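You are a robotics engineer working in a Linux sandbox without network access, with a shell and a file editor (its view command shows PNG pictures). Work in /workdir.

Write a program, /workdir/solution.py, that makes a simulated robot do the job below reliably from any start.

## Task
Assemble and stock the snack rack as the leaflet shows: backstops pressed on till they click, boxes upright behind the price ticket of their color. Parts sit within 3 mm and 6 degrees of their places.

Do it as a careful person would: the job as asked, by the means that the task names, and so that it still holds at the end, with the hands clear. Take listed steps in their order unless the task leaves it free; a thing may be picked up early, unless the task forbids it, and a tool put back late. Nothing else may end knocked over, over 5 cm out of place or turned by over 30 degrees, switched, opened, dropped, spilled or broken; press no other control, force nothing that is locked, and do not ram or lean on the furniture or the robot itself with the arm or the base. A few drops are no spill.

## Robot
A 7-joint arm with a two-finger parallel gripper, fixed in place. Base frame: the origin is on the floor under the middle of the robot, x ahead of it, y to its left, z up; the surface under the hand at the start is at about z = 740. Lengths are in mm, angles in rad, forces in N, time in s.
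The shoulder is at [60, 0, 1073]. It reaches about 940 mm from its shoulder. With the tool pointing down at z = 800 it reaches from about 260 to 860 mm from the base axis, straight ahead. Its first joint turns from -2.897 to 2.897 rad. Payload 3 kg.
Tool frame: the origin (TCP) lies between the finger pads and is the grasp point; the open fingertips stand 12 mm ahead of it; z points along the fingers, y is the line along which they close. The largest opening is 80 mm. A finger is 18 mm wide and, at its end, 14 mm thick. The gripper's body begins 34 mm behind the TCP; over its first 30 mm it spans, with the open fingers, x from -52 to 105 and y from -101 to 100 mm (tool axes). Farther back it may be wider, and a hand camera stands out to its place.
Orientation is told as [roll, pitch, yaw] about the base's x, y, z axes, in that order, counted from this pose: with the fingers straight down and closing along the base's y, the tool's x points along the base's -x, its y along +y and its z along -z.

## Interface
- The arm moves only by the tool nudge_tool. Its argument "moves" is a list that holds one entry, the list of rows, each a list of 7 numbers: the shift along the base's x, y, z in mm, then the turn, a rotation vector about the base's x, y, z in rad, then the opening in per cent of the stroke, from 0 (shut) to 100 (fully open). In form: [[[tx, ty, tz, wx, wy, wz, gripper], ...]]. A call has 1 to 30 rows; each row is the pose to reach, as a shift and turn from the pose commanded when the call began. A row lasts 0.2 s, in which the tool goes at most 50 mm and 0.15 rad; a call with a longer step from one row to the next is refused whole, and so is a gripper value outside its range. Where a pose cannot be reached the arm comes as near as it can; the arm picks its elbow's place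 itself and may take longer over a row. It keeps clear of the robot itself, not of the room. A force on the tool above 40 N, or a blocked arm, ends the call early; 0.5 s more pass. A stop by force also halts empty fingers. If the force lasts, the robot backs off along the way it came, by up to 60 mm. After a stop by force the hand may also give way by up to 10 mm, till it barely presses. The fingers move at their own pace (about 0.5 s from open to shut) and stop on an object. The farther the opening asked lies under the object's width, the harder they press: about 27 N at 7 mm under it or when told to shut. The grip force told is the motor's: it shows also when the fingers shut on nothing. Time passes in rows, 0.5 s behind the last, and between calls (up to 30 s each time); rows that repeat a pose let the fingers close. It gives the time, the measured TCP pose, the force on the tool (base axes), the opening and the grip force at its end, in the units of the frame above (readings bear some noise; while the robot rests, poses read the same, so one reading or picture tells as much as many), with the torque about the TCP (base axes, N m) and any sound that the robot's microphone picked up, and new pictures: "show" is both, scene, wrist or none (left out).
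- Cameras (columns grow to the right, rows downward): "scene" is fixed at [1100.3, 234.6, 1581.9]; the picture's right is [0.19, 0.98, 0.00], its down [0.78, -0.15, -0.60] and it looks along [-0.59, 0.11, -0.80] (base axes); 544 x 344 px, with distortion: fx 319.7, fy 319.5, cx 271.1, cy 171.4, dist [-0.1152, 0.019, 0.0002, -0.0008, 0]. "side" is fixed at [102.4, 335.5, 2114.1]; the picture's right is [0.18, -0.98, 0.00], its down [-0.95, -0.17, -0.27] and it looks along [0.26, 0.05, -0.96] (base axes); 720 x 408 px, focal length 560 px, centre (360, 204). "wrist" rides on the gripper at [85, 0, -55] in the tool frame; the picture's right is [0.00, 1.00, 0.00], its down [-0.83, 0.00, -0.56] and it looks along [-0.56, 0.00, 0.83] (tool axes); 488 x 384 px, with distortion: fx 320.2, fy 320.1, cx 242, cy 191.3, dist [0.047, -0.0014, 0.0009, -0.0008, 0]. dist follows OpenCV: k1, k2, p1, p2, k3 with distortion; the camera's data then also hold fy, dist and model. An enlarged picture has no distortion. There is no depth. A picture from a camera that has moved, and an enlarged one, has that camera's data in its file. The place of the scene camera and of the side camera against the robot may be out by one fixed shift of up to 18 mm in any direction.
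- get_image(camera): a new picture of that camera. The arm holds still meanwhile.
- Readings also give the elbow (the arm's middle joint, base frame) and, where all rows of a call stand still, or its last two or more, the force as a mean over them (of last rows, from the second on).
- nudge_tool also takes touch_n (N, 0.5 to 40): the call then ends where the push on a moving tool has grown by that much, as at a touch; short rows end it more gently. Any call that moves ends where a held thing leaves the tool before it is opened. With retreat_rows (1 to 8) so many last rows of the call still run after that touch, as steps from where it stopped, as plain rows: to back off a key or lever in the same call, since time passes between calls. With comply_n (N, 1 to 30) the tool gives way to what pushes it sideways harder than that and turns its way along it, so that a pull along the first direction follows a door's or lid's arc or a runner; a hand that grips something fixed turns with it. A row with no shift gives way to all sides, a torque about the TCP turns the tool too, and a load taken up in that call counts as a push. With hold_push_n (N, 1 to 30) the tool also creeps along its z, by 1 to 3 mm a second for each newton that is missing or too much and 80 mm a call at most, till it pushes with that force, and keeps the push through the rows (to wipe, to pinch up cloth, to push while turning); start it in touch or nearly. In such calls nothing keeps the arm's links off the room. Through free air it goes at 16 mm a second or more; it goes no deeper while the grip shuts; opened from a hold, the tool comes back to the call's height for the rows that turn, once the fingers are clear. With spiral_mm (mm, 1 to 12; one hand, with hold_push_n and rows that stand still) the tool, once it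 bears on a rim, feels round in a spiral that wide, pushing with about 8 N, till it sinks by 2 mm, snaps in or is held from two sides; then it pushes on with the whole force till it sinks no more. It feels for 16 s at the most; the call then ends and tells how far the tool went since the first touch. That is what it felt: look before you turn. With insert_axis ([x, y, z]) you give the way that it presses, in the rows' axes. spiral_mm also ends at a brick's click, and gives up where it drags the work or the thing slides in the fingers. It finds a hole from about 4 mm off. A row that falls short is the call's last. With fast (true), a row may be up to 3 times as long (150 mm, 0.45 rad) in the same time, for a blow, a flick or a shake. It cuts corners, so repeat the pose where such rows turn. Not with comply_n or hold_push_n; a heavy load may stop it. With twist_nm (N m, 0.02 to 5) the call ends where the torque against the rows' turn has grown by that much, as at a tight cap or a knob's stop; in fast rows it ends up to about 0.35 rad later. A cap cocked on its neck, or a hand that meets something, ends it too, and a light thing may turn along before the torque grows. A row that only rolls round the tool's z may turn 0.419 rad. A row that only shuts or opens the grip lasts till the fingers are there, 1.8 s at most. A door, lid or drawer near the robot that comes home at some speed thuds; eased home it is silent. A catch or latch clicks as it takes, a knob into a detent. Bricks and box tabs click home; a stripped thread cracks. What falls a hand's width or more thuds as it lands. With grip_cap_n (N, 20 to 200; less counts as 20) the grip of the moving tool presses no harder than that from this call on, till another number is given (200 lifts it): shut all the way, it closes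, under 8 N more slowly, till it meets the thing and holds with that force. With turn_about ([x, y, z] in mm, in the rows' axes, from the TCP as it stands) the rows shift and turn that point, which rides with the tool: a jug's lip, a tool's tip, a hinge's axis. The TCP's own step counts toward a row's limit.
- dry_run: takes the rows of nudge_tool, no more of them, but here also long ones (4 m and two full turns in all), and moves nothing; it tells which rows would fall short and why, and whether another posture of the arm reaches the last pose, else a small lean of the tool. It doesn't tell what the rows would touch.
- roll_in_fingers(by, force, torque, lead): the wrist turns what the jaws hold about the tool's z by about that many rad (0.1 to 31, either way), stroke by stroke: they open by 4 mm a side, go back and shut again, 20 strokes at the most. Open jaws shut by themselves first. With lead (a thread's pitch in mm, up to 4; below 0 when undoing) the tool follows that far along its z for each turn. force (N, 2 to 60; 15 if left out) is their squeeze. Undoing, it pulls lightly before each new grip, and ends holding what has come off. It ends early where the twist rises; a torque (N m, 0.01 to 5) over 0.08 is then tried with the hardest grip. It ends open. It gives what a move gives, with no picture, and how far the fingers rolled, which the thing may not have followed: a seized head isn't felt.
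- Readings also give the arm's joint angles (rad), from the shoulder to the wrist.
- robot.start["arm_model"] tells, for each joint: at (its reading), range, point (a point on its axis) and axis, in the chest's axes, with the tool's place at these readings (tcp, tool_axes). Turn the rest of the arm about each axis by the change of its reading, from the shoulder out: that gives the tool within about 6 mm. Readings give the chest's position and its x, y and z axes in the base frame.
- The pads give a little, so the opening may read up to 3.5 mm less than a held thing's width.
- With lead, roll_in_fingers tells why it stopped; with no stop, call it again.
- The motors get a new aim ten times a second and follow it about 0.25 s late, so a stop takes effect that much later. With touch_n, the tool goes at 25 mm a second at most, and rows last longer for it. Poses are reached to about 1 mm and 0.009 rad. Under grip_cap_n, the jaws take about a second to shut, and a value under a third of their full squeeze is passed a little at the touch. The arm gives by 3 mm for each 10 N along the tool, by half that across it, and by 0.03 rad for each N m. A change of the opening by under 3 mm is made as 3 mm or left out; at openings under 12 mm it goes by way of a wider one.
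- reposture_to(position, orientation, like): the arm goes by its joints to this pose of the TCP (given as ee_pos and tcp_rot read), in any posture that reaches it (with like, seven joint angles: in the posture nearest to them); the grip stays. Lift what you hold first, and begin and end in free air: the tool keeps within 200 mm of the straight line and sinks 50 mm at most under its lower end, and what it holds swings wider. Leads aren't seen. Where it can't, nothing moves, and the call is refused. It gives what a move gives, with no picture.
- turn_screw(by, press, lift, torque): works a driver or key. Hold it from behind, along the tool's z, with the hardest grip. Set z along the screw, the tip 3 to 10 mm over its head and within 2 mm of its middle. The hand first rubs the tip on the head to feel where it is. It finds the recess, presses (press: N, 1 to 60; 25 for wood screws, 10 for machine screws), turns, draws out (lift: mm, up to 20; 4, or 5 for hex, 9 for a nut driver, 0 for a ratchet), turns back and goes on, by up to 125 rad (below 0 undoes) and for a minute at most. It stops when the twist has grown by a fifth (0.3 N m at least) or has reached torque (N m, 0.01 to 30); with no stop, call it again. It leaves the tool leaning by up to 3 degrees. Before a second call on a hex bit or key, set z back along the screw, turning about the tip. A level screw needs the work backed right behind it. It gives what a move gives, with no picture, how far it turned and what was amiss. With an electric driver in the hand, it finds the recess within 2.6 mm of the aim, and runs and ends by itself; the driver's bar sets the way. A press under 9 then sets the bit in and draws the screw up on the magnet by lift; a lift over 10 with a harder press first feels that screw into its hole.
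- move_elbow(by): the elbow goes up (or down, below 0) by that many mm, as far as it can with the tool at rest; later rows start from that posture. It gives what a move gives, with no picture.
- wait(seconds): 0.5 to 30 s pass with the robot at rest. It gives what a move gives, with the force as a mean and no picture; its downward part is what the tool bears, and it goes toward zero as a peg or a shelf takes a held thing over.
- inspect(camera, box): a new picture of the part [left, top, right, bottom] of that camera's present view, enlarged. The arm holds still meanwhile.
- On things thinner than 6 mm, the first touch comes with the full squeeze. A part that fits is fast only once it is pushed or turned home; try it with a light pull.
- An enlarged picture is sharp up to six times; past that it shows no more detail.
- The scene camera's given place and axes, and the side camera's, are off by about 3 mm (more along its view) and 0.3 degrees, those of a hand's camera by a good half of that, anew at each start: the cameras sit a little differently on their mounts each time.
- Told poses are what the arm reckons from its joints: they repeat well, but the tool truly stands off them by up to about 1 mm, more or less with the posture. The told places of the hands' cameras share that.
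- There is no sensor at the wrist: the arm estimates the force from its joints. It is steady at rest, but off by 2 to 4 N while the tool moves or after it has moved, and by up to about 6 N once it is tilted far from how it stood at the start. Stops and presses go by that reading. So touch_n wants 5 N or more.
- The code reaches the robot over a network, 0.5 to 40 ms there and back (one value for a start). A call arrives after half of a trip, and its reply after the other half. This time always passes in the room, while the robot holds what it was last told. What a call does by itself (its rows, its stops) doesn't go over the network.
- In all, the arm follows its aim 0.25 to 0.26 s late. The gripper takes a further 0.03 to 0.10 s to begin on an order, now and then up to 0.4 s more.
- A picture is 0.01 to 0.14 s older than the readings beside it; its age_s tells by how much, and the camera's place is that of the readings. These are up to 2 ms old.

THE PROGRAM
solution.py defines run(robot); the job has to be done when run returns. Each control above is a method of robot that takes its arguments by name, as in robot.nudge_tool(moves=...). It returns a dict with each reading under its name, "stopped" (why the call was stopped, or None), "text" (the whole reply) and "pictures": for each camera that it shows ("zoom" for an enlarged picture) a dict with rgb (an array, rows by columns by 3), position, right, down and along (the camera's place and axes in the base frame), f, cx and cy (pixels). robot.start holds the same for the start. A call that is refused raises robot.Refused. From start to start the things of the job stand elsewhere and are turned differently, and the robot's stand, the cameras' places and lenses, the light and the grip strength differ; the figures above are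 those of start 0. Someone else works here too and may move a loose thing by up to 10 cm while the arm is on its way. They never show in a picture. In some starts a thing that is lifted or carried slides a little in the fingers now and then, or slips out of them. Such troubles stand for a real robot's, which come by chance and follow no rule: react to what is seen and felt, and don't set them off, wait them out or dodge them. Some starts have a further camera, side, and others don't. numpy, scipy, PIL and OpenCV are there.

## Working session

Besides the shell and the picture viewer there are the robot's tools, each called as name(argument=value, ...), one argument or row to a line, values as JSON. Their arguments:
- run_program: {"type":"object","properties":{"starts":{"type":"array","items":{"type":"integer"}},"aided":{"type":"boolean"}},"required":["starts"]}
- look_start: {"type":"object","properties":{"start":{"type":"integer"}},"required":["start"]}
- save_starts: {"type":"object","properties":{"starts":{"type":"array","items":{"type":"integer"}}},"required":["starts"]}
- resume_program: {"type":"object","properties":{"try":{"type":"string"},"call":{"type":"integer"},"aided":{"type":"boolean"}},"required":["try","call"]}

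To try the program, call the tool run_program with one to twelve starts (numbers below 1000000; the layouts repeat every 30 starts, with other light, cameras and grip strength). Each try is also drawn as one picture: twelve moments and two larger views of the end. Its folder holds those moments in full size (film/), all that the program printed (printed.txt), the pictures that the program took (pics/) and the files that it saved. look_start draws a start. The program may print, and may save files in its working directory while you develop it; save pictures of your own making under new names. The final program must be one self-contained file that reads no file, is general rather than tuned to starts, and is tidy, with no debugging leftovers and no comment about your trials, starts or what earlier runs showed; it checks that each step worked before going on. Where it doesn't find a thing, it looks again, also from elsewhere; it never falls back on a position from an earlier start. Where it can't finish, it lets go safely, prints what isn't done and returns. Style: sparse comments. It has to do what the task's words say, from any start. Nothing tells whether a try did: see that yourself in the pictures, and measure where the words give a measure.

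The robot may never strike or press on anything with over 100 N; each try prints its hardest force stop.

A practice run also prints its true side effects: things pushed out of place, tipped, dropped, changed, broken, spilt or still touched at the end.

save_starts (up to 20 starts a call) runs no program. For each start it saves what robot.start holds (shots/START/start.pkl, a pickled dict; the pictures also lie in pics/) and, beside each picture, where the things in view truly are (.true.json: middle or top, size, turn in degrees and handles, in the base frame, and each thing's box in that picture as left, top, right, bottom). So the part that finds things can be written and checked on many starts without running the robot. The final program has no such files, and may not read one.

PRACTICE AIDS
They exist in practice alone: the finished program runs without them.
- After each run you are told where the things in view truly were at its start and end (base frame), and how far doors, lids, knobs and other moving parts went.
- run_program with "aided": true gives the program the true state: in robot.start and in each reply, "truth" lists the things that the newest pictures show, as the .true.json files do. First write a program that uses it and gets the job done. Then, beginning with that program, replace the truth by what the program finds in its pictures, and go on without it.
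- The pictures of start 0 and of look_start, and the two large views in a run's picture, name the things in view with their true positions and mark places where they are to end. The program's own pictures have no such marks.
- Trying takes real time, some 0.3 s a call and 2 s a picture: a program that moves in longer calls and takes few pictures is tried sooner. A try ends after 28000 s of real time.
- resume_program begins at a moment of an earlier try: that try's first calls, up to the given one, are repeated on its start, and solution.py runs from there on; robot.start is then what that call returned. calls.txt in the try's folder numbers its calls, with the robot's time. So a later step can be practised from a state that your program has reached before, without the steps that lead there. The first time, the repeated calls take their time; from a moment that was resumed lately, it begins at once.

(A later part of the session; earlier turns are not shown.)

run_program(
  starts=[122,123,124,125,126,127,128,129,130,131,132,133],
)

```text
start 122: the program ran to its end; ended at 528 s after 350 calls; force stops 0; side effects: none; picture: runs/027_start122/film.png
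truly, at the start (base frame, mm): snack rack base middle [545.0, 272.0, 780.0], turned -43.0 degrees; front fence middle [852.0, 126.0, 770.0], turned -52.0 degrees; lane divider middle [688.0, 127.0, 773.0], turned -52.0 degrees; lane divider middle [721.0, 83.0, 773.0], turned -52.0 degrees; red price ticket middle [796.0, 2.0, 762.0], turned -52.0 degrees; green price ticket middle [844.0, 38.0, 762.0], turned -52.0 degrees; blue price ticket middle [749.0, -35.0, 762.0], turned -52.0 degrees; box of raisins middle [393.0, 566.0, 794.0], turned -48.0 degrees; box of raisins middle [394.0, 446.0, 794.0], turned -48.0 degrees; box of mints middle [453.0, 499.0, 794.0], turned -48.0 degrees; box of mints middle [274.0, 580.0, 794.0], turned -48.0 degrees; box of almonds middle [334.0, 633.0, 794.0], turned -48.0 degrees; box of almonds middle [334.0, 513.0, 794.0], turned -48.0 degrees; backstop middle [212.0, 522.0, 776.0], turned -48.0 degrees; backstop middle [270.0, 456.0, 776.0], turned -48.0 degrees; backstop middle [329.0, 391.0, 776.0], turned -48.0 degrees
truly, at the end (base frame, mm): snack rack base middle [545.0, 272.0, 780.0], turned -43.0 degrees; front fence middle [514.0, 239.0, 778.0], turned -43.0 degrees; lane divider middle [527.0, 313.0, 781.0], turned -43.0 degrees; lane divider middle [586.0, 258.0, 781.0], turned -43.0 degrees; red price ticket middle [436.0, 272.0, 770.0], turned -42.0 degrees; green price ticket middle [495.0, 218.0, 770.0], turned -42.0 degrees; blue price ticket middle [554.0, 164.0, 770.0], turned -43.0 degrees; box of raisins middle [473.0, 312.0, 802.0], turned -43.0 degrees; box of raisins middle [502.0, 343.0, 802.0], turned -43.0 degrees; box of mints middle [532.0, 258.0, 802.0], turned -42.0 degrees; box of mints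 middle [561.0, 289.0, 802.0], turned -43.0 degrees; box of almonds middle [590.0, 204.0, 802.0], turned -43.0 degrees; box of almonds middle [619.0, 235.0, 802.0], turned -42.0 degrees; backstop middle [524.0, 368.0, 784.0], turned -43.0 degrees; backstop middle [583.0, 314.0, 784.0], turned -42.0 degrees; backstop middle [642.0, 260.0, 784.0], turned -43.0 degrees
The rack is assembled and stocked.

start 123: the program ran to its end; ended at 477 s after 325 calls; force stops 0; side effects: none; picture: runs/027_start123/film.png
truly, at the start (base frame, mm): snack rack base middle [432.0, 380.0, 780.0], turned -51.0 degrees; front fence middle [729.0, 242.0, 770.0], turned -45.0 degrees; lane divider middle [566.0, 220.0, 773.0], turned -45.0 degrees; lane divider middle [605.0, 182.0, 773.0], turned -45.0 degrees; red price ticket middle [690.0, 111.0, 762.0], turned -45.0 degrees; green price ticket middle [732.0, 154.0, 762.0], turned -45.0 degrees; blue price ticket middle [648.0, 69.0, 762.0], turned -45.0 degrees; box of raisins middle [281.0, 680.0, 794.0], turned -42.0 degrees; box of raisins middle [295.0, 560.0, 794.0], turned -42.0 degrees; box of mints middle [348.0, 620.0, 794.0], turned -42.0 degrees; box of mints middle [161.0, 680.0, 794.0], turned -42.0 degrees; box of almonds middle [214.0, 740.0, 794.0], turned -42.0 degrees; box of almonds middle [228.0, 620.0, 794.0], turned -42.0 degrees; backstop middle [106.0, 616.0, 776.0], turned -42.0 degrees; backstop middle [171.0, 557.0, 776.0], turned -42.0 degrees; backstop middle [237.0, 498.0, 776.0], turned -42.0 degrees
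truly, at the end (base frame, mm): snack rack base middle [432.0, 380.0, 780.0], turned -51.0 degrees; front fence middle [396.0, 351.0, 778.0], turned -51.0 degrees; lane divider middle [421.0, 421.0, 781.0], turned -51.0 degrees; lane divider middle [471.0, 360.0, 781.0], turned -51.0 degrees; red price ticket middle [324.0, 396.0, 770.0], turned -51.0 degrees; green price ticket middle [375.0, 334.0, 770.0], turned -51.0 degrees; blue price ticket middle [426.0, 271.0, 770.0], turned -51.0 degrees; box of raisins middle [366.0, 429.0, 802.0], turned -51.0 degrees; box of raisins middle [399.0, 456.0, 802.0], turned -51.0 degrees; box of mints middle [416.0, 368.0, 802.0], turned -51.0 degrees; box of mints middle [449.0, 394.0, 802.0], turned -51.0 degrees; box of almonds middle [467.0, 305.0, 802.0], turned -51.0 degrees; box of almonds middle [500.0, 332.0, 802.0], turned -51.0 degrees; backstop middle [425.0, 478.0, 784.0], turned -51.0 degrees; backstop middle [476.0, 416.0, 784.0], turned -51.0 degrees; backstop middle [526.0, 354.0, 784.0], turned -50.0 degrees
The rack is assembled and stocked.

start 124: the program ran to its end; ended at 471 s after 330 calls; force stops 0; side effects: none; picture: runs/027_start124/film.png
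truly, at the start (base frame, mm): snack rack base middle [525.0, 402.0, 780.0], turned -37.0 degrees; front fence middle [813.0, 229.0, 770.0], turned -49.0 degrees; lane divider middle [649.0, 218.0, 773.0], turned -49.0 degrees; lane divider middle [685.0, 177.0, 773.0], turned -49.0 degrees; red price ticket middle [765.0, 101.0, 762.0], turned -49.0 degrees; green price ticket middle [810.0, 140.0, 762.0], turned -49.0 degrees; blue price ticket middle [720.0, 61.0, 762.0], turned -49.0 degrees; box of raisins middle [337.0, 664.0, 794.0], turned -45.0 degrees; box of raisins middle [344.0, 544.0, 794.0], turned -45.0 degrees; box of mints middle [400.0, 600.0, 794.0], turned -45.0 degrees; box of mints middle [217.0, 672.0, 794.0], turned -45.0 degrees; box of almonds middle [273.0, 728.0, 794.0], turned -45.0 degrees; box of almonds middle [280.0, 608.0, 794.0], turned -45.0 degrees; backstop middle [158.0, 610.0, 776.0], turned -45.0 degrees; backstop middle [220.0, 548.0, 776.0], turned -45.0 degrees; backstop middle [282.0, 485.0, 776.0], turned -45.0 degrees
truly, at the end (base frame, mm): snack rack base middle [525.0, 402.0, 780.0], turned -37.0 degrees; front fence middle [497.0, 366.0, 778.0], turned -37.0 degrees; lane divider middle [504.0, 441.0, 781.0], turned -37.0 degrees; lane divider middle [567.0, 392.0, 781.0], turned -37.0 degrees; red price ticket middle [417.0, 393.0, 770.0], turned -37.0 degrees; green price ticket middle [480.0, 344.0, 770.0], turned -37.0 degrees; blue price ticket middle [543.0, 295.0, 770.0], turned -38.0 degrees; box of raisins middle [448.0, 436.0, 802.0], turned -38.0 degrees; box of raisins middle [475.0, 469.0, 802.0], turned -38.0 degrees; box of mints middle [513.0, 387.0, 802.0], turned -37.0 degrees; box of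 mints middle [539.0, 421.0, 802.0], turned -38.0 degrees; box of almonds middle [576.0, 338.0, 802.0], turned -38.0 degrees; box of almonds middle [602.0, 372.0, 802.0], turned -38.0 degrees; backstop middle [496.0, 496.0, 784.0], turned -37.0 degrees; backstop middle [559.0, 447.0, 784.0], turned -37.0 degrees; backstop middle [623.0, 398.0, 784.0], turned -38.0 degrees
The rack is assembled and stocked.

start 125: the program ran to its end; ended at 542 s after 347 calls; force stops 0; side effects: none; picture: runs/027_start125/film.png
truly, at the start (base frame, mm): snack rack base middle [617.0, 351.0, 780.0], turned -42.0 degrees; front fence middle [890.0, 198.0, 770.0], turned -41.0 degrees; lane divider middle [730.0, 164.0, 773.0], turned -41.0 degrees; lane divider middle [772.0, 129.0, 773.0], turned -41.0 degrees; red price ticket middle [862.0, 65.0, 762.0], turned -41.0 degrees; green price ticket middle [901.0, 110.0, 762.0], turned -41.0 degrees; blue price ticket middle [823.0, 19.0, 762.0], turned -41.0 degrees; box of raisins middle [453.0, 633.0, 794.0], turned -60.0 degrees; box of raisins middle [428.0, 515.0, 794.0], turned -60.0 degrees; box of mints middle [497.0, 555.0, 794.0], turned -60.0 degrees; box of mints middle [338.0, 671.0, 794.0], turned -60.0 degrees; box of almonds middle [408.0, 711.0, 794.0], turned -60.0 degrees; box of almonds middle [383.0, 593.0, 794.0], turned -60.0 degrees; backstop middle [266.0, 627.0, 776.0], turned -60.0 degrees; backstop middle [310.0, 550.0, 776.0], turned -60.0 degrees; backstop middle [353.0, 474.0, 776.0], turned -60.0 degrees
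truly, at the end (base frame, mm): snack rack base middle [618.0, 351.0, 780.0], turned -42.0 degrees; front fence middle [587.0, 317.0, 778.0], turned -42.0 degrees; lane divider middle [600.0, 391.0, 781.0], turned -42.0 degrees; lane divider middle [659.0, 338.0, 781.0], turned -42.0 degrees; red price ticket middle [509.0, 350.0, 770.0], turned -42.0 degrees; green price ticket middle [569.0, 296.0, 770.0], turned -42.0 degrees; blue price ticket middle [629.0, 243.0, 770.0], turned -42.0 degrees; box of raisins middle [544.0, 390.0, 802.0], turned -42.0 degrees; box of raisins middle [574.0, 422.0, 802.0], turned -42.0 degrees; box of mints middle [604.0, 338.0, 802.0], turned -41.0 degrees; box of mints middle [633.0, 369.0, 802.0], turned -42.0 degrees; box of almonds middle [664.0, 284.0, 802.0], turned -41.0 degrees; box of almonds middle [692.0, 316.0, 802.0], turned -41.0 degrees; backstop middle [596.0, 447.0, 784.0], turned -42.0 degrees; backstop middle [655.0, 393.0, 784.0], turned -42.0 degrees; backstop middle [715.0, 340.0, 784.0], turned -42.0 degrees
The rack is assembled and stocked.

start 126: the program ran to its end; ended at 522 s after 366 calls; force stops 0; side effects: none; picture: runs/027_start126/film.png
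truly, at the start (base frame, mm): snack rack base middle [537.0, 346.0, 780.0], turned -45.0 degrees; front fence middle [808.0, 157.0, 770.0], turned -45.0 degrees; lane divider middle [645.0, 137.0, 773.0], turned -45.0 degrees; lane divider middle [684.0, 98.0, 773.0], turned -45.0 degrees; red price ticket middle [768.0, 27.0, 762.0], turned -45.0 degrees; green price ticket middle [811.0, 69.0, 762.0], turned -45.0 degrees; blue price ticket middle [726.0, -15.0, 762.0], turned -45.0 degrees; box of raisins middle [341.0, 601.0, 794.0], turned -40.0 degrees; box of raisins middle [359.0, 482.0, 794.0], turned -40.0 degrees; box of mints middle [410.0, 544.0, 794.0], turned -40.0 degrees; box of mints middle [221.0, 597.0, 794.0], turned -40.0 degrees; box of almonds middle [272.0, 659.0, 794.0], turned -40.0 degrees; box of almonds middle [290.0, 540.0, 794.0], turned -40.0 degrees; backstop middle [168.0, 530.0, 776.0], turned -40.0 degrees; backstop middle [236.0, 474.0, 776.0], turned -40.0 degrees; backstop middle [304.0, 418.0, 776.0], turned -40.0 degrees
truly, at the end (base frame, mm): snack rack base middle [537.0, 346.0, 780.0], turned -45.0 degrees; front fence middle [505.0, 314.0, 778.0], turned -45.0 degrees; lane divider middle [521.0, 387.0, 781.0], turned -45.0 degrees; lane divider middle [578.0, 331.0, 781.0], turned -45.0 degrees; red price ticket middle [429.0, 351.0, 770.0], turned -45.0 degrees; green price ticket middle [486.0, 295.0, 770.0], turned -44.0 degrees; blue price ticket middle [542.0, 238.0, 770.0], turned -45.0 degrees; box of raisins middle [466.0, 389.0, 802.0], turned -45.0 degrees; box of raisins middle [497.0, 420.0, 802.0], turned -45.0 degrees; box of mints middle [524.0, 333.0, 802.0], turned -45.0 degrees; box of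 mints middle [553.0, 363.0, 802.0], turned -45.0 degrees; box of almonds middle [580.0, 276.0, 802.0], turned -46.0 degrees; box of almonds middle [611.0, 306.0, 802.0], turned -45.0 degrees; backstop middle [520.0, 443.0, 784.0], turned -45.0 degrees; backstop middle [577.0, 387.0, 784.0], turned -45.0 degrees; backstop middle [634.0, 330.0, 784.0], turned -44.0 degrees
trying again: the rack is not where it was
trying again: stopped in row 4: the held thing left the tool
The rack is assembled and stocked.

start 127: the program ran to its end; ended at 482 s after 331 calls; force stops 0; side effects: none; picture: runs/027_start127/film.png
truly, at the start (base frame, mm): snack rack base middle [496.0, 451.0, 780.0], turned -34.0 degrees; front fence middle [767.0, 260.0, 770.0], turned -50.0 degrees; lane divider middle [604.0, 255.0, 773.0], turned -50.0 degrees; lane divider middle [639.0, 212.0, 773.0], turned -50.0 degrees; red price ticket middle [716.0, 134.0, 762.0], turned -50.0 degrees; green price ticket middle [763.0, 172.0, 762.0], turned -50.0 degrees; blue price ticket middle [670.0, 96.0, 762.0], turned -50.0 degrees; box of raisins middle [308.0, 712.0, 794.0], turned -45.0 degrees; box of raisins middle [316.0, 592.0, 794.0], turned -45.0 degrees; box of mints middle [372.0, 648.0, 794.0], turned -45.0 degrees; box of mints middle [188.0, 719.0, 794.0], turned -45.0 degrees; box of almonds middle [245.0, 775.0, 794.0], turned -45.0 degrees; box of almonds middle [252.0, 655.0, 794.0], turned -45.0 degrees; backstop middle [130.0, 657.0, 776.0], turned -45.0 degrees; backstop middle [192.0, 595.0, 776.0], turned -45.0 degrees; backstop middle [254.0, 533.0, 776.0], turned -45.0 degrees
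truly, at the end (base frame, mm): snack rack base middle [496.0, 451.0, 780.0], turned -34.0 degrees; front fence middle [471.0, 414.0, 778.0], turned -34.0 degrees; lane divider middle [473.0, 489.0, 781.0], turned -33.0 degrees; lane divider middle [540.0, 444.0, 781.0], turned -34.0 degrees; red price ticket middle [389.0, 435.0, 770.0], turned -33.0 degrees; green price ticket middle [456.0, 391.0, 770.0], turned -33.0 degrees; blue price ticket middle [523.0, 346.0, 770.0], turned -33.0 degrees; box of raisins middle [419.0, 479.0, 802.0], turned -34.0 degrees; box of raisins middle [443.0, 515.0, 802.0], turned -33.0 degrees; box of mints middle [485.0, 435.0, 802.0], turned -34.0 degrees; box of mints middle [510.0, 471.0, 802.0], turned -33.0 degrees; box of almonds middle [553.0, 391.0, 802.0], turned -33.0 degrees; box of almonds middle [576.0, 426.0, 802.0], turned -33.0 degrees; backstop middle [461.0, 543.0, 784.0], turned -34.0 degrees; backstop middle [528.0, 499.0, 784.0], turned -34.0 degrees; backstop middle [594.0, 455.0, 784.0], turned -34.0 degrees
The rack is assembled and stocked.

start 128: the program ran to its end; ended at 577 s after 378 calls; force stops 0; side effects: none; picture: runs/027_start128/film.png
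truly, at the start (base frame, mm): snack rack base middle [572.0, 453.0, 780.0], turned -50.0 degrees; front fence middle [849.0, 309.0, 770.0], turned -34.0 degrees; lane divider middle [693.0, 257.0, 773.0], turned -34.0 degrees; lane divider middle [739.0, 226.0, 773.0], turned -34.0 degrees; red price ticket middle [835.0, 173.0, 762.0], turned -34.0 degrees; green price ticket middle [869.0, 223.0, 762.0], turned -34.0 degrees; blue price ticket middle [802.0, 123.0, 762.0], turned -34.0 degrees; box of raisins middle [430.0, 742.0, 794.0], turned -49.0 degrees; box of raisins middle [429.0, 622.0, 794.0], turned -49.0 degrees; box of mints middle [489.0, 674.0, 794.0], turned -49.0 degrees; box of mints middle [310.0, 757.0, 794.0], turned -49.0 degrees; box of almonds middle [370.0, 810.0, 794.0], turned -49.0 degrees; box of almonds middle [370.0, 689.0, 794.0], turned -49.0 degrees; backstop middle [248.0, 700.0, 776.0], turned -49.0 degrees; backstop middle [306.0, 633.0, 776.0], turned -49.0 degrees; backstop middle [364.0, 567.0, 776.0], turned -49.0 degrees
truly, at the end (base frame, mm): snack rack base middle [572.0, 453.0, 780.0], turned -50.0 degrees; front fence middle [537.0, 424.0, 778.0], turned -50.0 degrees; lane divider middle [560.0, 495.0, 781.0], turned -50.0 degrees; lane divider middle [611.0, 434.0, 781.0], turned -50.0 degrees; red price ticket middle [464.0, 467.0, 770.0], turned -49.0 degrees; green price ticket middle [516.0, 406.0, 770.0], turned -49.0 degrees; blue price ticket middle [567.0, 345.0, 770.0], turned -50.0 degrees; box of raisins middle [505.0, 502.0, 802.0], turned -50.0 degrees; box of raisins middle [538.0, 529.0, 802.0], turned -50.0 degrees; box of mints middle [558.0, 442.0, 802.0], turned -49.0 degrees; box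 of mints middle [589.0, 468.0, 802.0], turned -50.0 degrees; box of almonds middle [608.0, 380.0, 802.0], turned -50.0 degrees; box of almonds middle [641.0, 407.0, 802.0], turned -50.0 degrees; backstop middle [564.0, 551.0, 784.0], turned -50.0 degrees; backstop middle [615.0, 490.0, 784.0], turned -51.0 degrees; backstop middle [667.0, 429.0, 784.0], turned -50.0 degrees
The rack is assembled and stocked.

start 129: the program ran to its end; ended at 530 s after 348 calls; force stops 0; side effects: none; picture: runs/027_start129/film.png
truly, at the start (base frame, mm): snack rack base middle [773.0, -63.0, 780.0], turned -91.0 degrees; front fence middle [818.0, -403.0, 770.0], turned -93.0 degrees; lane divider middle [694.0, -296.0, 773.0], turned -93.0 degrees; lane divider middle [691.0, -351.0, 773.0], turned -93.0 degrees; red price ticket middle [695.0, -462.0, 762.0], turned -93.0 degrees; green price ticket middle [755.0, -465.0, 762.0], turned -93.0 degrees; blue price ticket middle [635.0, -459.0, 762.0], turned -93.0 degrees; box of raisins middle [851.0, 234.0, 794.0], turned -88.0 degrees; box of raisins middle [774.0, 141.0, 794.0], turned -88.0 degrees; box of mints middle [854.0, 144.0, 794.0], turned -88.0 degrees; box of mints middle [767.0, 321.0, 794.0], turned -88.0 degrees; box of almonds middle [847.0, 324.0, 794.0], turned -88.0 degrees; box of almonds middle [771.0, 231.0, 794.0], turned -88.0 degrees; backstop middle [682.0, 315.0, 776.0], turned -88.0 degrees; backstop middle [686.0, 227.0, 776.0], turned -88.0 degrees; backstop middle [689.0, 139.0, 776.0], turned -88.0 degrees
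truly, at the end (base frame, mm): snack rack base middle [773.0, -63.0, 780.0], turned -91.0 degrees; front fence middle [728.0, -62.0, 778.0], turned -91.0 degrees; lane divider middle [792.0, -23.0, 781.0], turned -91.0 degrees; lane divider middle [790.0, -104.0, 781.0], turned -91.0 degrees; red price ticket middle [702.0, 18.0, 770.0], turned -91.0 degrees; green price ticket middle [701.0, -62.0, 770.0], turned -91.0 degrees; blue price ticket middle [699.0, -141.0, 770.0], turned -91.0 degrees; box of raisins middle [757.0, 17.0, 802.0], turned -91.0 degrees; box of raisins middle [799.0, 16.0, 802.0], turned -91.0 degrees; box of mints middle [755.0, -63.0, 802.0], turned -91.0 degrees; box of mints middle [797.0, -64.0, 802.0], turned -91.0 degrees; box of almonds middle [753.0, -143.0, 802.0], turned -90.0 degrees; box of almonds middle [795.0, -144.0, 802.0], turned -91.0 degrees; backstop middle [832.0, 16.0, 784.0], turned -91.0 degrees; backstop middle [830.0, -64.0, 784.0], turned -91.0 degrees; backstop middle [829.0, -144.0, 784.0], turned -91.0 degrees
The rack is assembled and stocked.

start 130: the program ran to its end; ended at 534 s after 347 calls; force stops 0; side effects: none; picture: runs/027_start130/film.png
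truly, at the start (base frame, mm): snack rack base middle [565.0, 327.0, 780.0], turned -41.0 degrees; front fence middle [857.0, 175.0, 770.0], turned -42.0 degrees; lane divider middle [696.0, 144.0, 773.0], turned -42.0 degrees; lane divider middle [737.0, 107.0, 773.0], turned -42.0 degrees; red price ticket middle [826.0, 42.0, 762.0], turned -42.0 degrees; green price ticket middle [866.0, 87.0, 762.0], turned -42.0 degrees; blue price ticket middle [786.0, -3.0, 762.0], turned -42.0 degrees; box of raisins middle [435.0, 632.0, 794.0], turned -43.0 degrees; box of raisins middle [447.0, 512.0, 794.0], turned -43.0 degrees; box of mints middle [501.0, 570.0, 794.0], turned -43.0 degrees; box of mints middle [315.0, 635.0, 794.0], turned -43.0 degrees; box of almonds middle [370.0, 693.0, 794.0], turned -43.0 degrees; box of almonds middle [381.0, 573.0, 794.0], turned -43.0 degrees; backstop middle [258.0, 571.0, 776.0], turned -43.0 degrees; backstop middle [323.0, 511.0, 776.0], turned -43.0 degrees; backstop middle [387.0, 451.0, 776.0], turned -43.0 degrees
truly, at the end (base frame, mm): snack rack base middle [565.0, 327.0, 780.0], turned -41.0 degrees; front fence middle [536.0, 293.0, 778.0], turned -41.0 degrees; lane divider middle [547.0, 367.0, 781.0], turned -41.0 degrees; lane divider middle [607.0, 314.0, 781.0], turned -41.0 degrees; red price ticket middle [457.0, 325.0, 770.0], turned -42.0 degrees; green price ticket middle [517.0, 272.0, 770.0], turned -41.0 degrees; blue price ticket middle [577.0, 219.0, 770.0], turned -41.0 degrees; box of raisins middle [493.0, 365.0, 802.0], turned -41.0 degrees; box of raisins middle [520.0, 397.0, 802.0], turned -42.0 degrees; box of mints middle [553.0, 312.0, 802.0], turned -42.0 degrees; box of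 mints middle [580.0, 344.0, 802.0], turned -41.0 degrees; box of almonds middle [612.0, 260.0, 802.0], turned -42.0 degrees; box of almonds middle [641.0, 292.0, 802.0], turned -42.0 degrees; backstop middle [543.0, 422.0, 784.0], turned -42.0 degrees; backstop middle [603.0, 370.0, 784.0], turned -42.0 degrees; backstop middle [663.0, 317.0, 784.0], turned -41.0 degrees
The rack is assembled and stocked.

start 131: the program ran to its end; ended at 468 s after 329 calls; force stops 0; side effects: none; picture: runs/027_start131/film.png
truly, at the start (base frame, mm): snack rack base middle [463.0, 346.0, 780.0], turned -53.0 degrees; front fence middle [751.0, 212.0, 770.0], turned -45.0 degrees; lane divider middle [588.0, 192.0, 773.0], turned -45.0 degrees; lane divider middle [627.0, 153.0, 773.0], turned -45.0 degrees; red price ticket middle [711.0, 82.0, 762.0], turned -45.0 degrees; green price ticket middle [754.0, 124.0, 762.0], turned -45.0 degrees; blue price ticket middle [668.0, 40.0, 762.0], turned -45.0 degrees; box of raisins middle [313.0, 644.0, 794.0], turned -43.0 degrees; box of raisins middle [323.0, 524.0, 794.0], turned -43.0 degrees; box of mints middle [378.0, 582.0, 794.0], turned -43.0 degrees; box of mints middle [192.0, 647.0, 794.0], turned -43.0 degrees; box of almonds middle [247.0, 705.0, 794.0], turned -43.0 degrees; box of almonds middle [258.0, 585.0, 794.0], turned -43.0 degrees; backstop middle [135.0, 584.0, 776.0], turned -43.0 degrees; backstop middle [200.0, 523.0, 776.0], turned -43.0 degrees; backstop middle [264.0, 463.0, 776.0], turned -43.0 degrees
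truly, at the end (base frame, mm): snack rack base middle [463.0, 346.0, 780.0], turned -53.0 degrees; front fence middle [427.0, 319.0, 778.0], turned -53.0 degrees; lane divider middle [453.0, 389.0, 781.0], turned -53.0 degrees; lane divider middle [501.0, 325.0, 781.0], turned -53.0 degrees; red price ticket middle [356.0, 366.0, 770.0], turned -53.0 degrees; green price ticket middle [404.0, 302.0, 770.0], turned -53.0 degrees; blue price ticket middle [451.0, 238.0, 770.0], turned -53.0 degrees; box of raisins middle [399.0, 399.0, 802.0], turned -53.0 degrees; box of raisins middle [433.0, 425.0, 802.0], turned -54.0 degrees; box of mints middle [448.0, 334.0, 802.0], turned -53.0 degrees; box of mints middle [481.0, 360.0, 802.0], turned -53.0 degrees; box of almonds middle [495.0, 270.0, 802.0], turned -53.0 degrees; box of almonds middle [529.0, 295.0, 802.0], turned -53.0 degrees; backstop middle [460.0, 444.0, 784.0], turned -53.0 degrees; backstop middle [508.0, 380.0, 784.0], turned -53.0 degrees; backstop middle [556.0, 316.0, 784.0], turned -53.0 degrees
The rack is assembled and stocked.

start 132: the program ran to its end; ended at 528 s after 350 calls; force stops 0; side effects: none; picture: runs/027_start132/film.png
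truly, at the start (base frame, mm): snack rack base middle [635.0, 387.0, 780.0], turned -50.0 degrees; front fence middle [909.0, 222.0, 770.0], turned -42.0 degrees; lane divider middle [748.0, 192.0, 773.0], turned -42.0 degrees; lane divider middle [789.0, 155.0, 773.0], turned -42.0 degrees; red price ticket middle [878.0, 89.0, 762.0], turned -42.0 degrees; green price ticket middle [918.0, 134.0, 762.0], turned -42.0 degrees; blue price ticket middle [838.0, 44.0, 762.0], turned -42.0 degrees; box of raisins middle [454.0, 638.0, 794.0], turned -41.0 degrees; box of raisins middle [469.0, 518.0, 794.0], turned -41.0 degrees; box of mints middle [522.0, 578.0, 794.0], turned -41.0 degrees; box of mints middle [334.0, 637.0, 794.0], turned -41.0 degrees; box of almonds middle [386.0, 697.0, 794.0], turned -41.0 degrees; box of almonds middle [401.0, 578.0, 794.0], turned -41.0 degrees; backstop middle [279.0, 572.0, 776.0], turned -41.0 degrees; backstop middle [345.0, 514.0, 776.0], turned -41.0 degrees; backstop middle [411.0, 456.0, 776.0], turned -41.0 degrees
truly, at the end (base frame, mm): snack rack base middle [635.0, 387.0, 780.0], turned -50.0 degrees; front fence middle [601.0, 358.0, 778.0], turned -50.0 degrees; lane divider middle [623.0, 430.0, 781.0], turned -49.0 degrees; lane divider middle [675.0, 369.0, 781.0], turned -49.0 degrees; red price ticket middle [528.0, 401.0, 770.0], turned -50.0 degrees; green price ticket middle [580.0, 340.0, 770.0], turned -50.0 degrees; blue price ticket middle [632.0, 279.0, 770.0], turned -50.0 degrees; box of raisins middle [569.0, 435.0, 802.0], turned -50.0 degrees; box of raisins middle [602.0, 464.0, 802.0], turned -50.0 degrees; box of mints middle [621.0, 376.0, 802.0], turned -50.0 degrees; box of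 mints middle [654.0, 403.0, 802.0], turned -50.0 degrees; box of almonds middle [673.0, 315.0, 802.0], turned -50.0 degrees; box of almonds middle [705.0, 342.0, 802.0], turned -49.0 degrees; backstop middle [627.0, 485.0, 784.0], turned -50.0 degrees; backstop middle [679.0, 424.0, 784.0], turned -50.0 degrees; backstop middle [730.0, 364.0, 784.0], turned -49.0 degrees
The rack is assembled and stocked.

start 133: the program ran to its end; ended at 561 s after 376 calls; force stops 0; side effects: none; picture: runs/027_start133/film.png
truly, at the start (base frame, mm): snack rack base middle [510.0, 411.0, 780.0], turned -47.0 degrees; front fence middle [804.0, 216.0, 770.0], turned -61.0 degrees; lane divider middle [642.0, 240.0, 773.0], turned -61.0 degrees; lane divider middle [668.0, 192.0, 773.0], turned -61.0 degrees; red price ticket middle [731.0, 101.0, 762.0], turned -61.0 degrees; green price ticket middle [783.0, 130.0, 762.0], turned -61.0 degrees; blue price ticket middle [679.0, 71.0, 762.0], turned -61.0 degrees; box of raisins middle [358.0, 698.0, 794.0], turned -42.0 degrees; box of raisins middle [371.0, 579.0, 794.0], turned -42.0 degrees; box of mints middle [425.0, 638.0, 794.0], turned -42.0 degrees; box of mints middle [237.0, 699.0, 794.0], turned -42.0 degrees; box of almonds middle [291.0, 759.0, 794.0], turned -42.0 degrees; box of almonds middle [304.0, 639.0, 794.0], turned -42.0 degrees; backstop middle [182.0, 635.0, 776.0], turned -42.0 degrees; backstop middle [247.0, 576.0, 776.0], turned -42.0 degrees; backstop middle [312.0, 517.0, 776.0], turned -42.0 degrees
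truly, at the end (base frame, mm): snack rack base middle [510.0, 411.0, 780.0], turned -47.0 degrees; front fence middle [477.0, 380.0, 778.0], turned -47.0 degrees; lane divider middle [496.0, 453.0, 781.0], turned -47.0 degrees; lane divider middle [551.0, 394.0, 781.0], turned -47.0 degrees; red price ticket middle [402.0, 420.0, 770.0], turned -47.0 degrees; green price ticket middle [457.0, 361.0, 770.0], turned -47.0 degrees; blue price ticket middle [511.0, 303.0, 770.0], turned -47.0 degrees; box of raisins middle [441.0, 457.0, 802.0], turned -48.0 degrees; box of raisins middle [473.0, 486.0, 802.0], turned -47.0 degrees; box of mints middle [497.0, 399.0, 802.0], turned -47.0 degrees; box of mints middle [527.0, 427.0, 802.0], turned -47.0 degrees; box of almonds middle [550.0, 340.0, 802.0], turned -48.0 degrees; box of almonds middle [583.0, 368.0, 802.0], turned -47.0 degrees; backstop middle [498.0, 509.0, 784.0], turned -47.0 degrees; backstop middle [552.0, 450.0, 784.0], turned -47.0 degrees; backstop middle [606.0, 391.0, 784.0], turned -47.0 degrees
trying again: stopped in row 4: the held thing left the tool
trying again: stopped in row 4: the held thing left the tool
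trying again: stopped in row 4: the held thing left the tool
The rack is assembled and stocked.
```

```bash
cd /workdir && cmp solution.py dev/final_v1.py && echo same && python3 -m py_compile solution.py && echo compiles && wc -l solution.py && grep -nE "open\(|imwrite|pickle|truth|np\.load|np\.save" solution.py; grep -nE "^(import|from) " solution.py
```

```text
same
compiles
1498 solution.py
2:import functools
3:import itertools
5:import cv2
6:import numpy as np
7:from scipy.spatial.transform import Rotation
```

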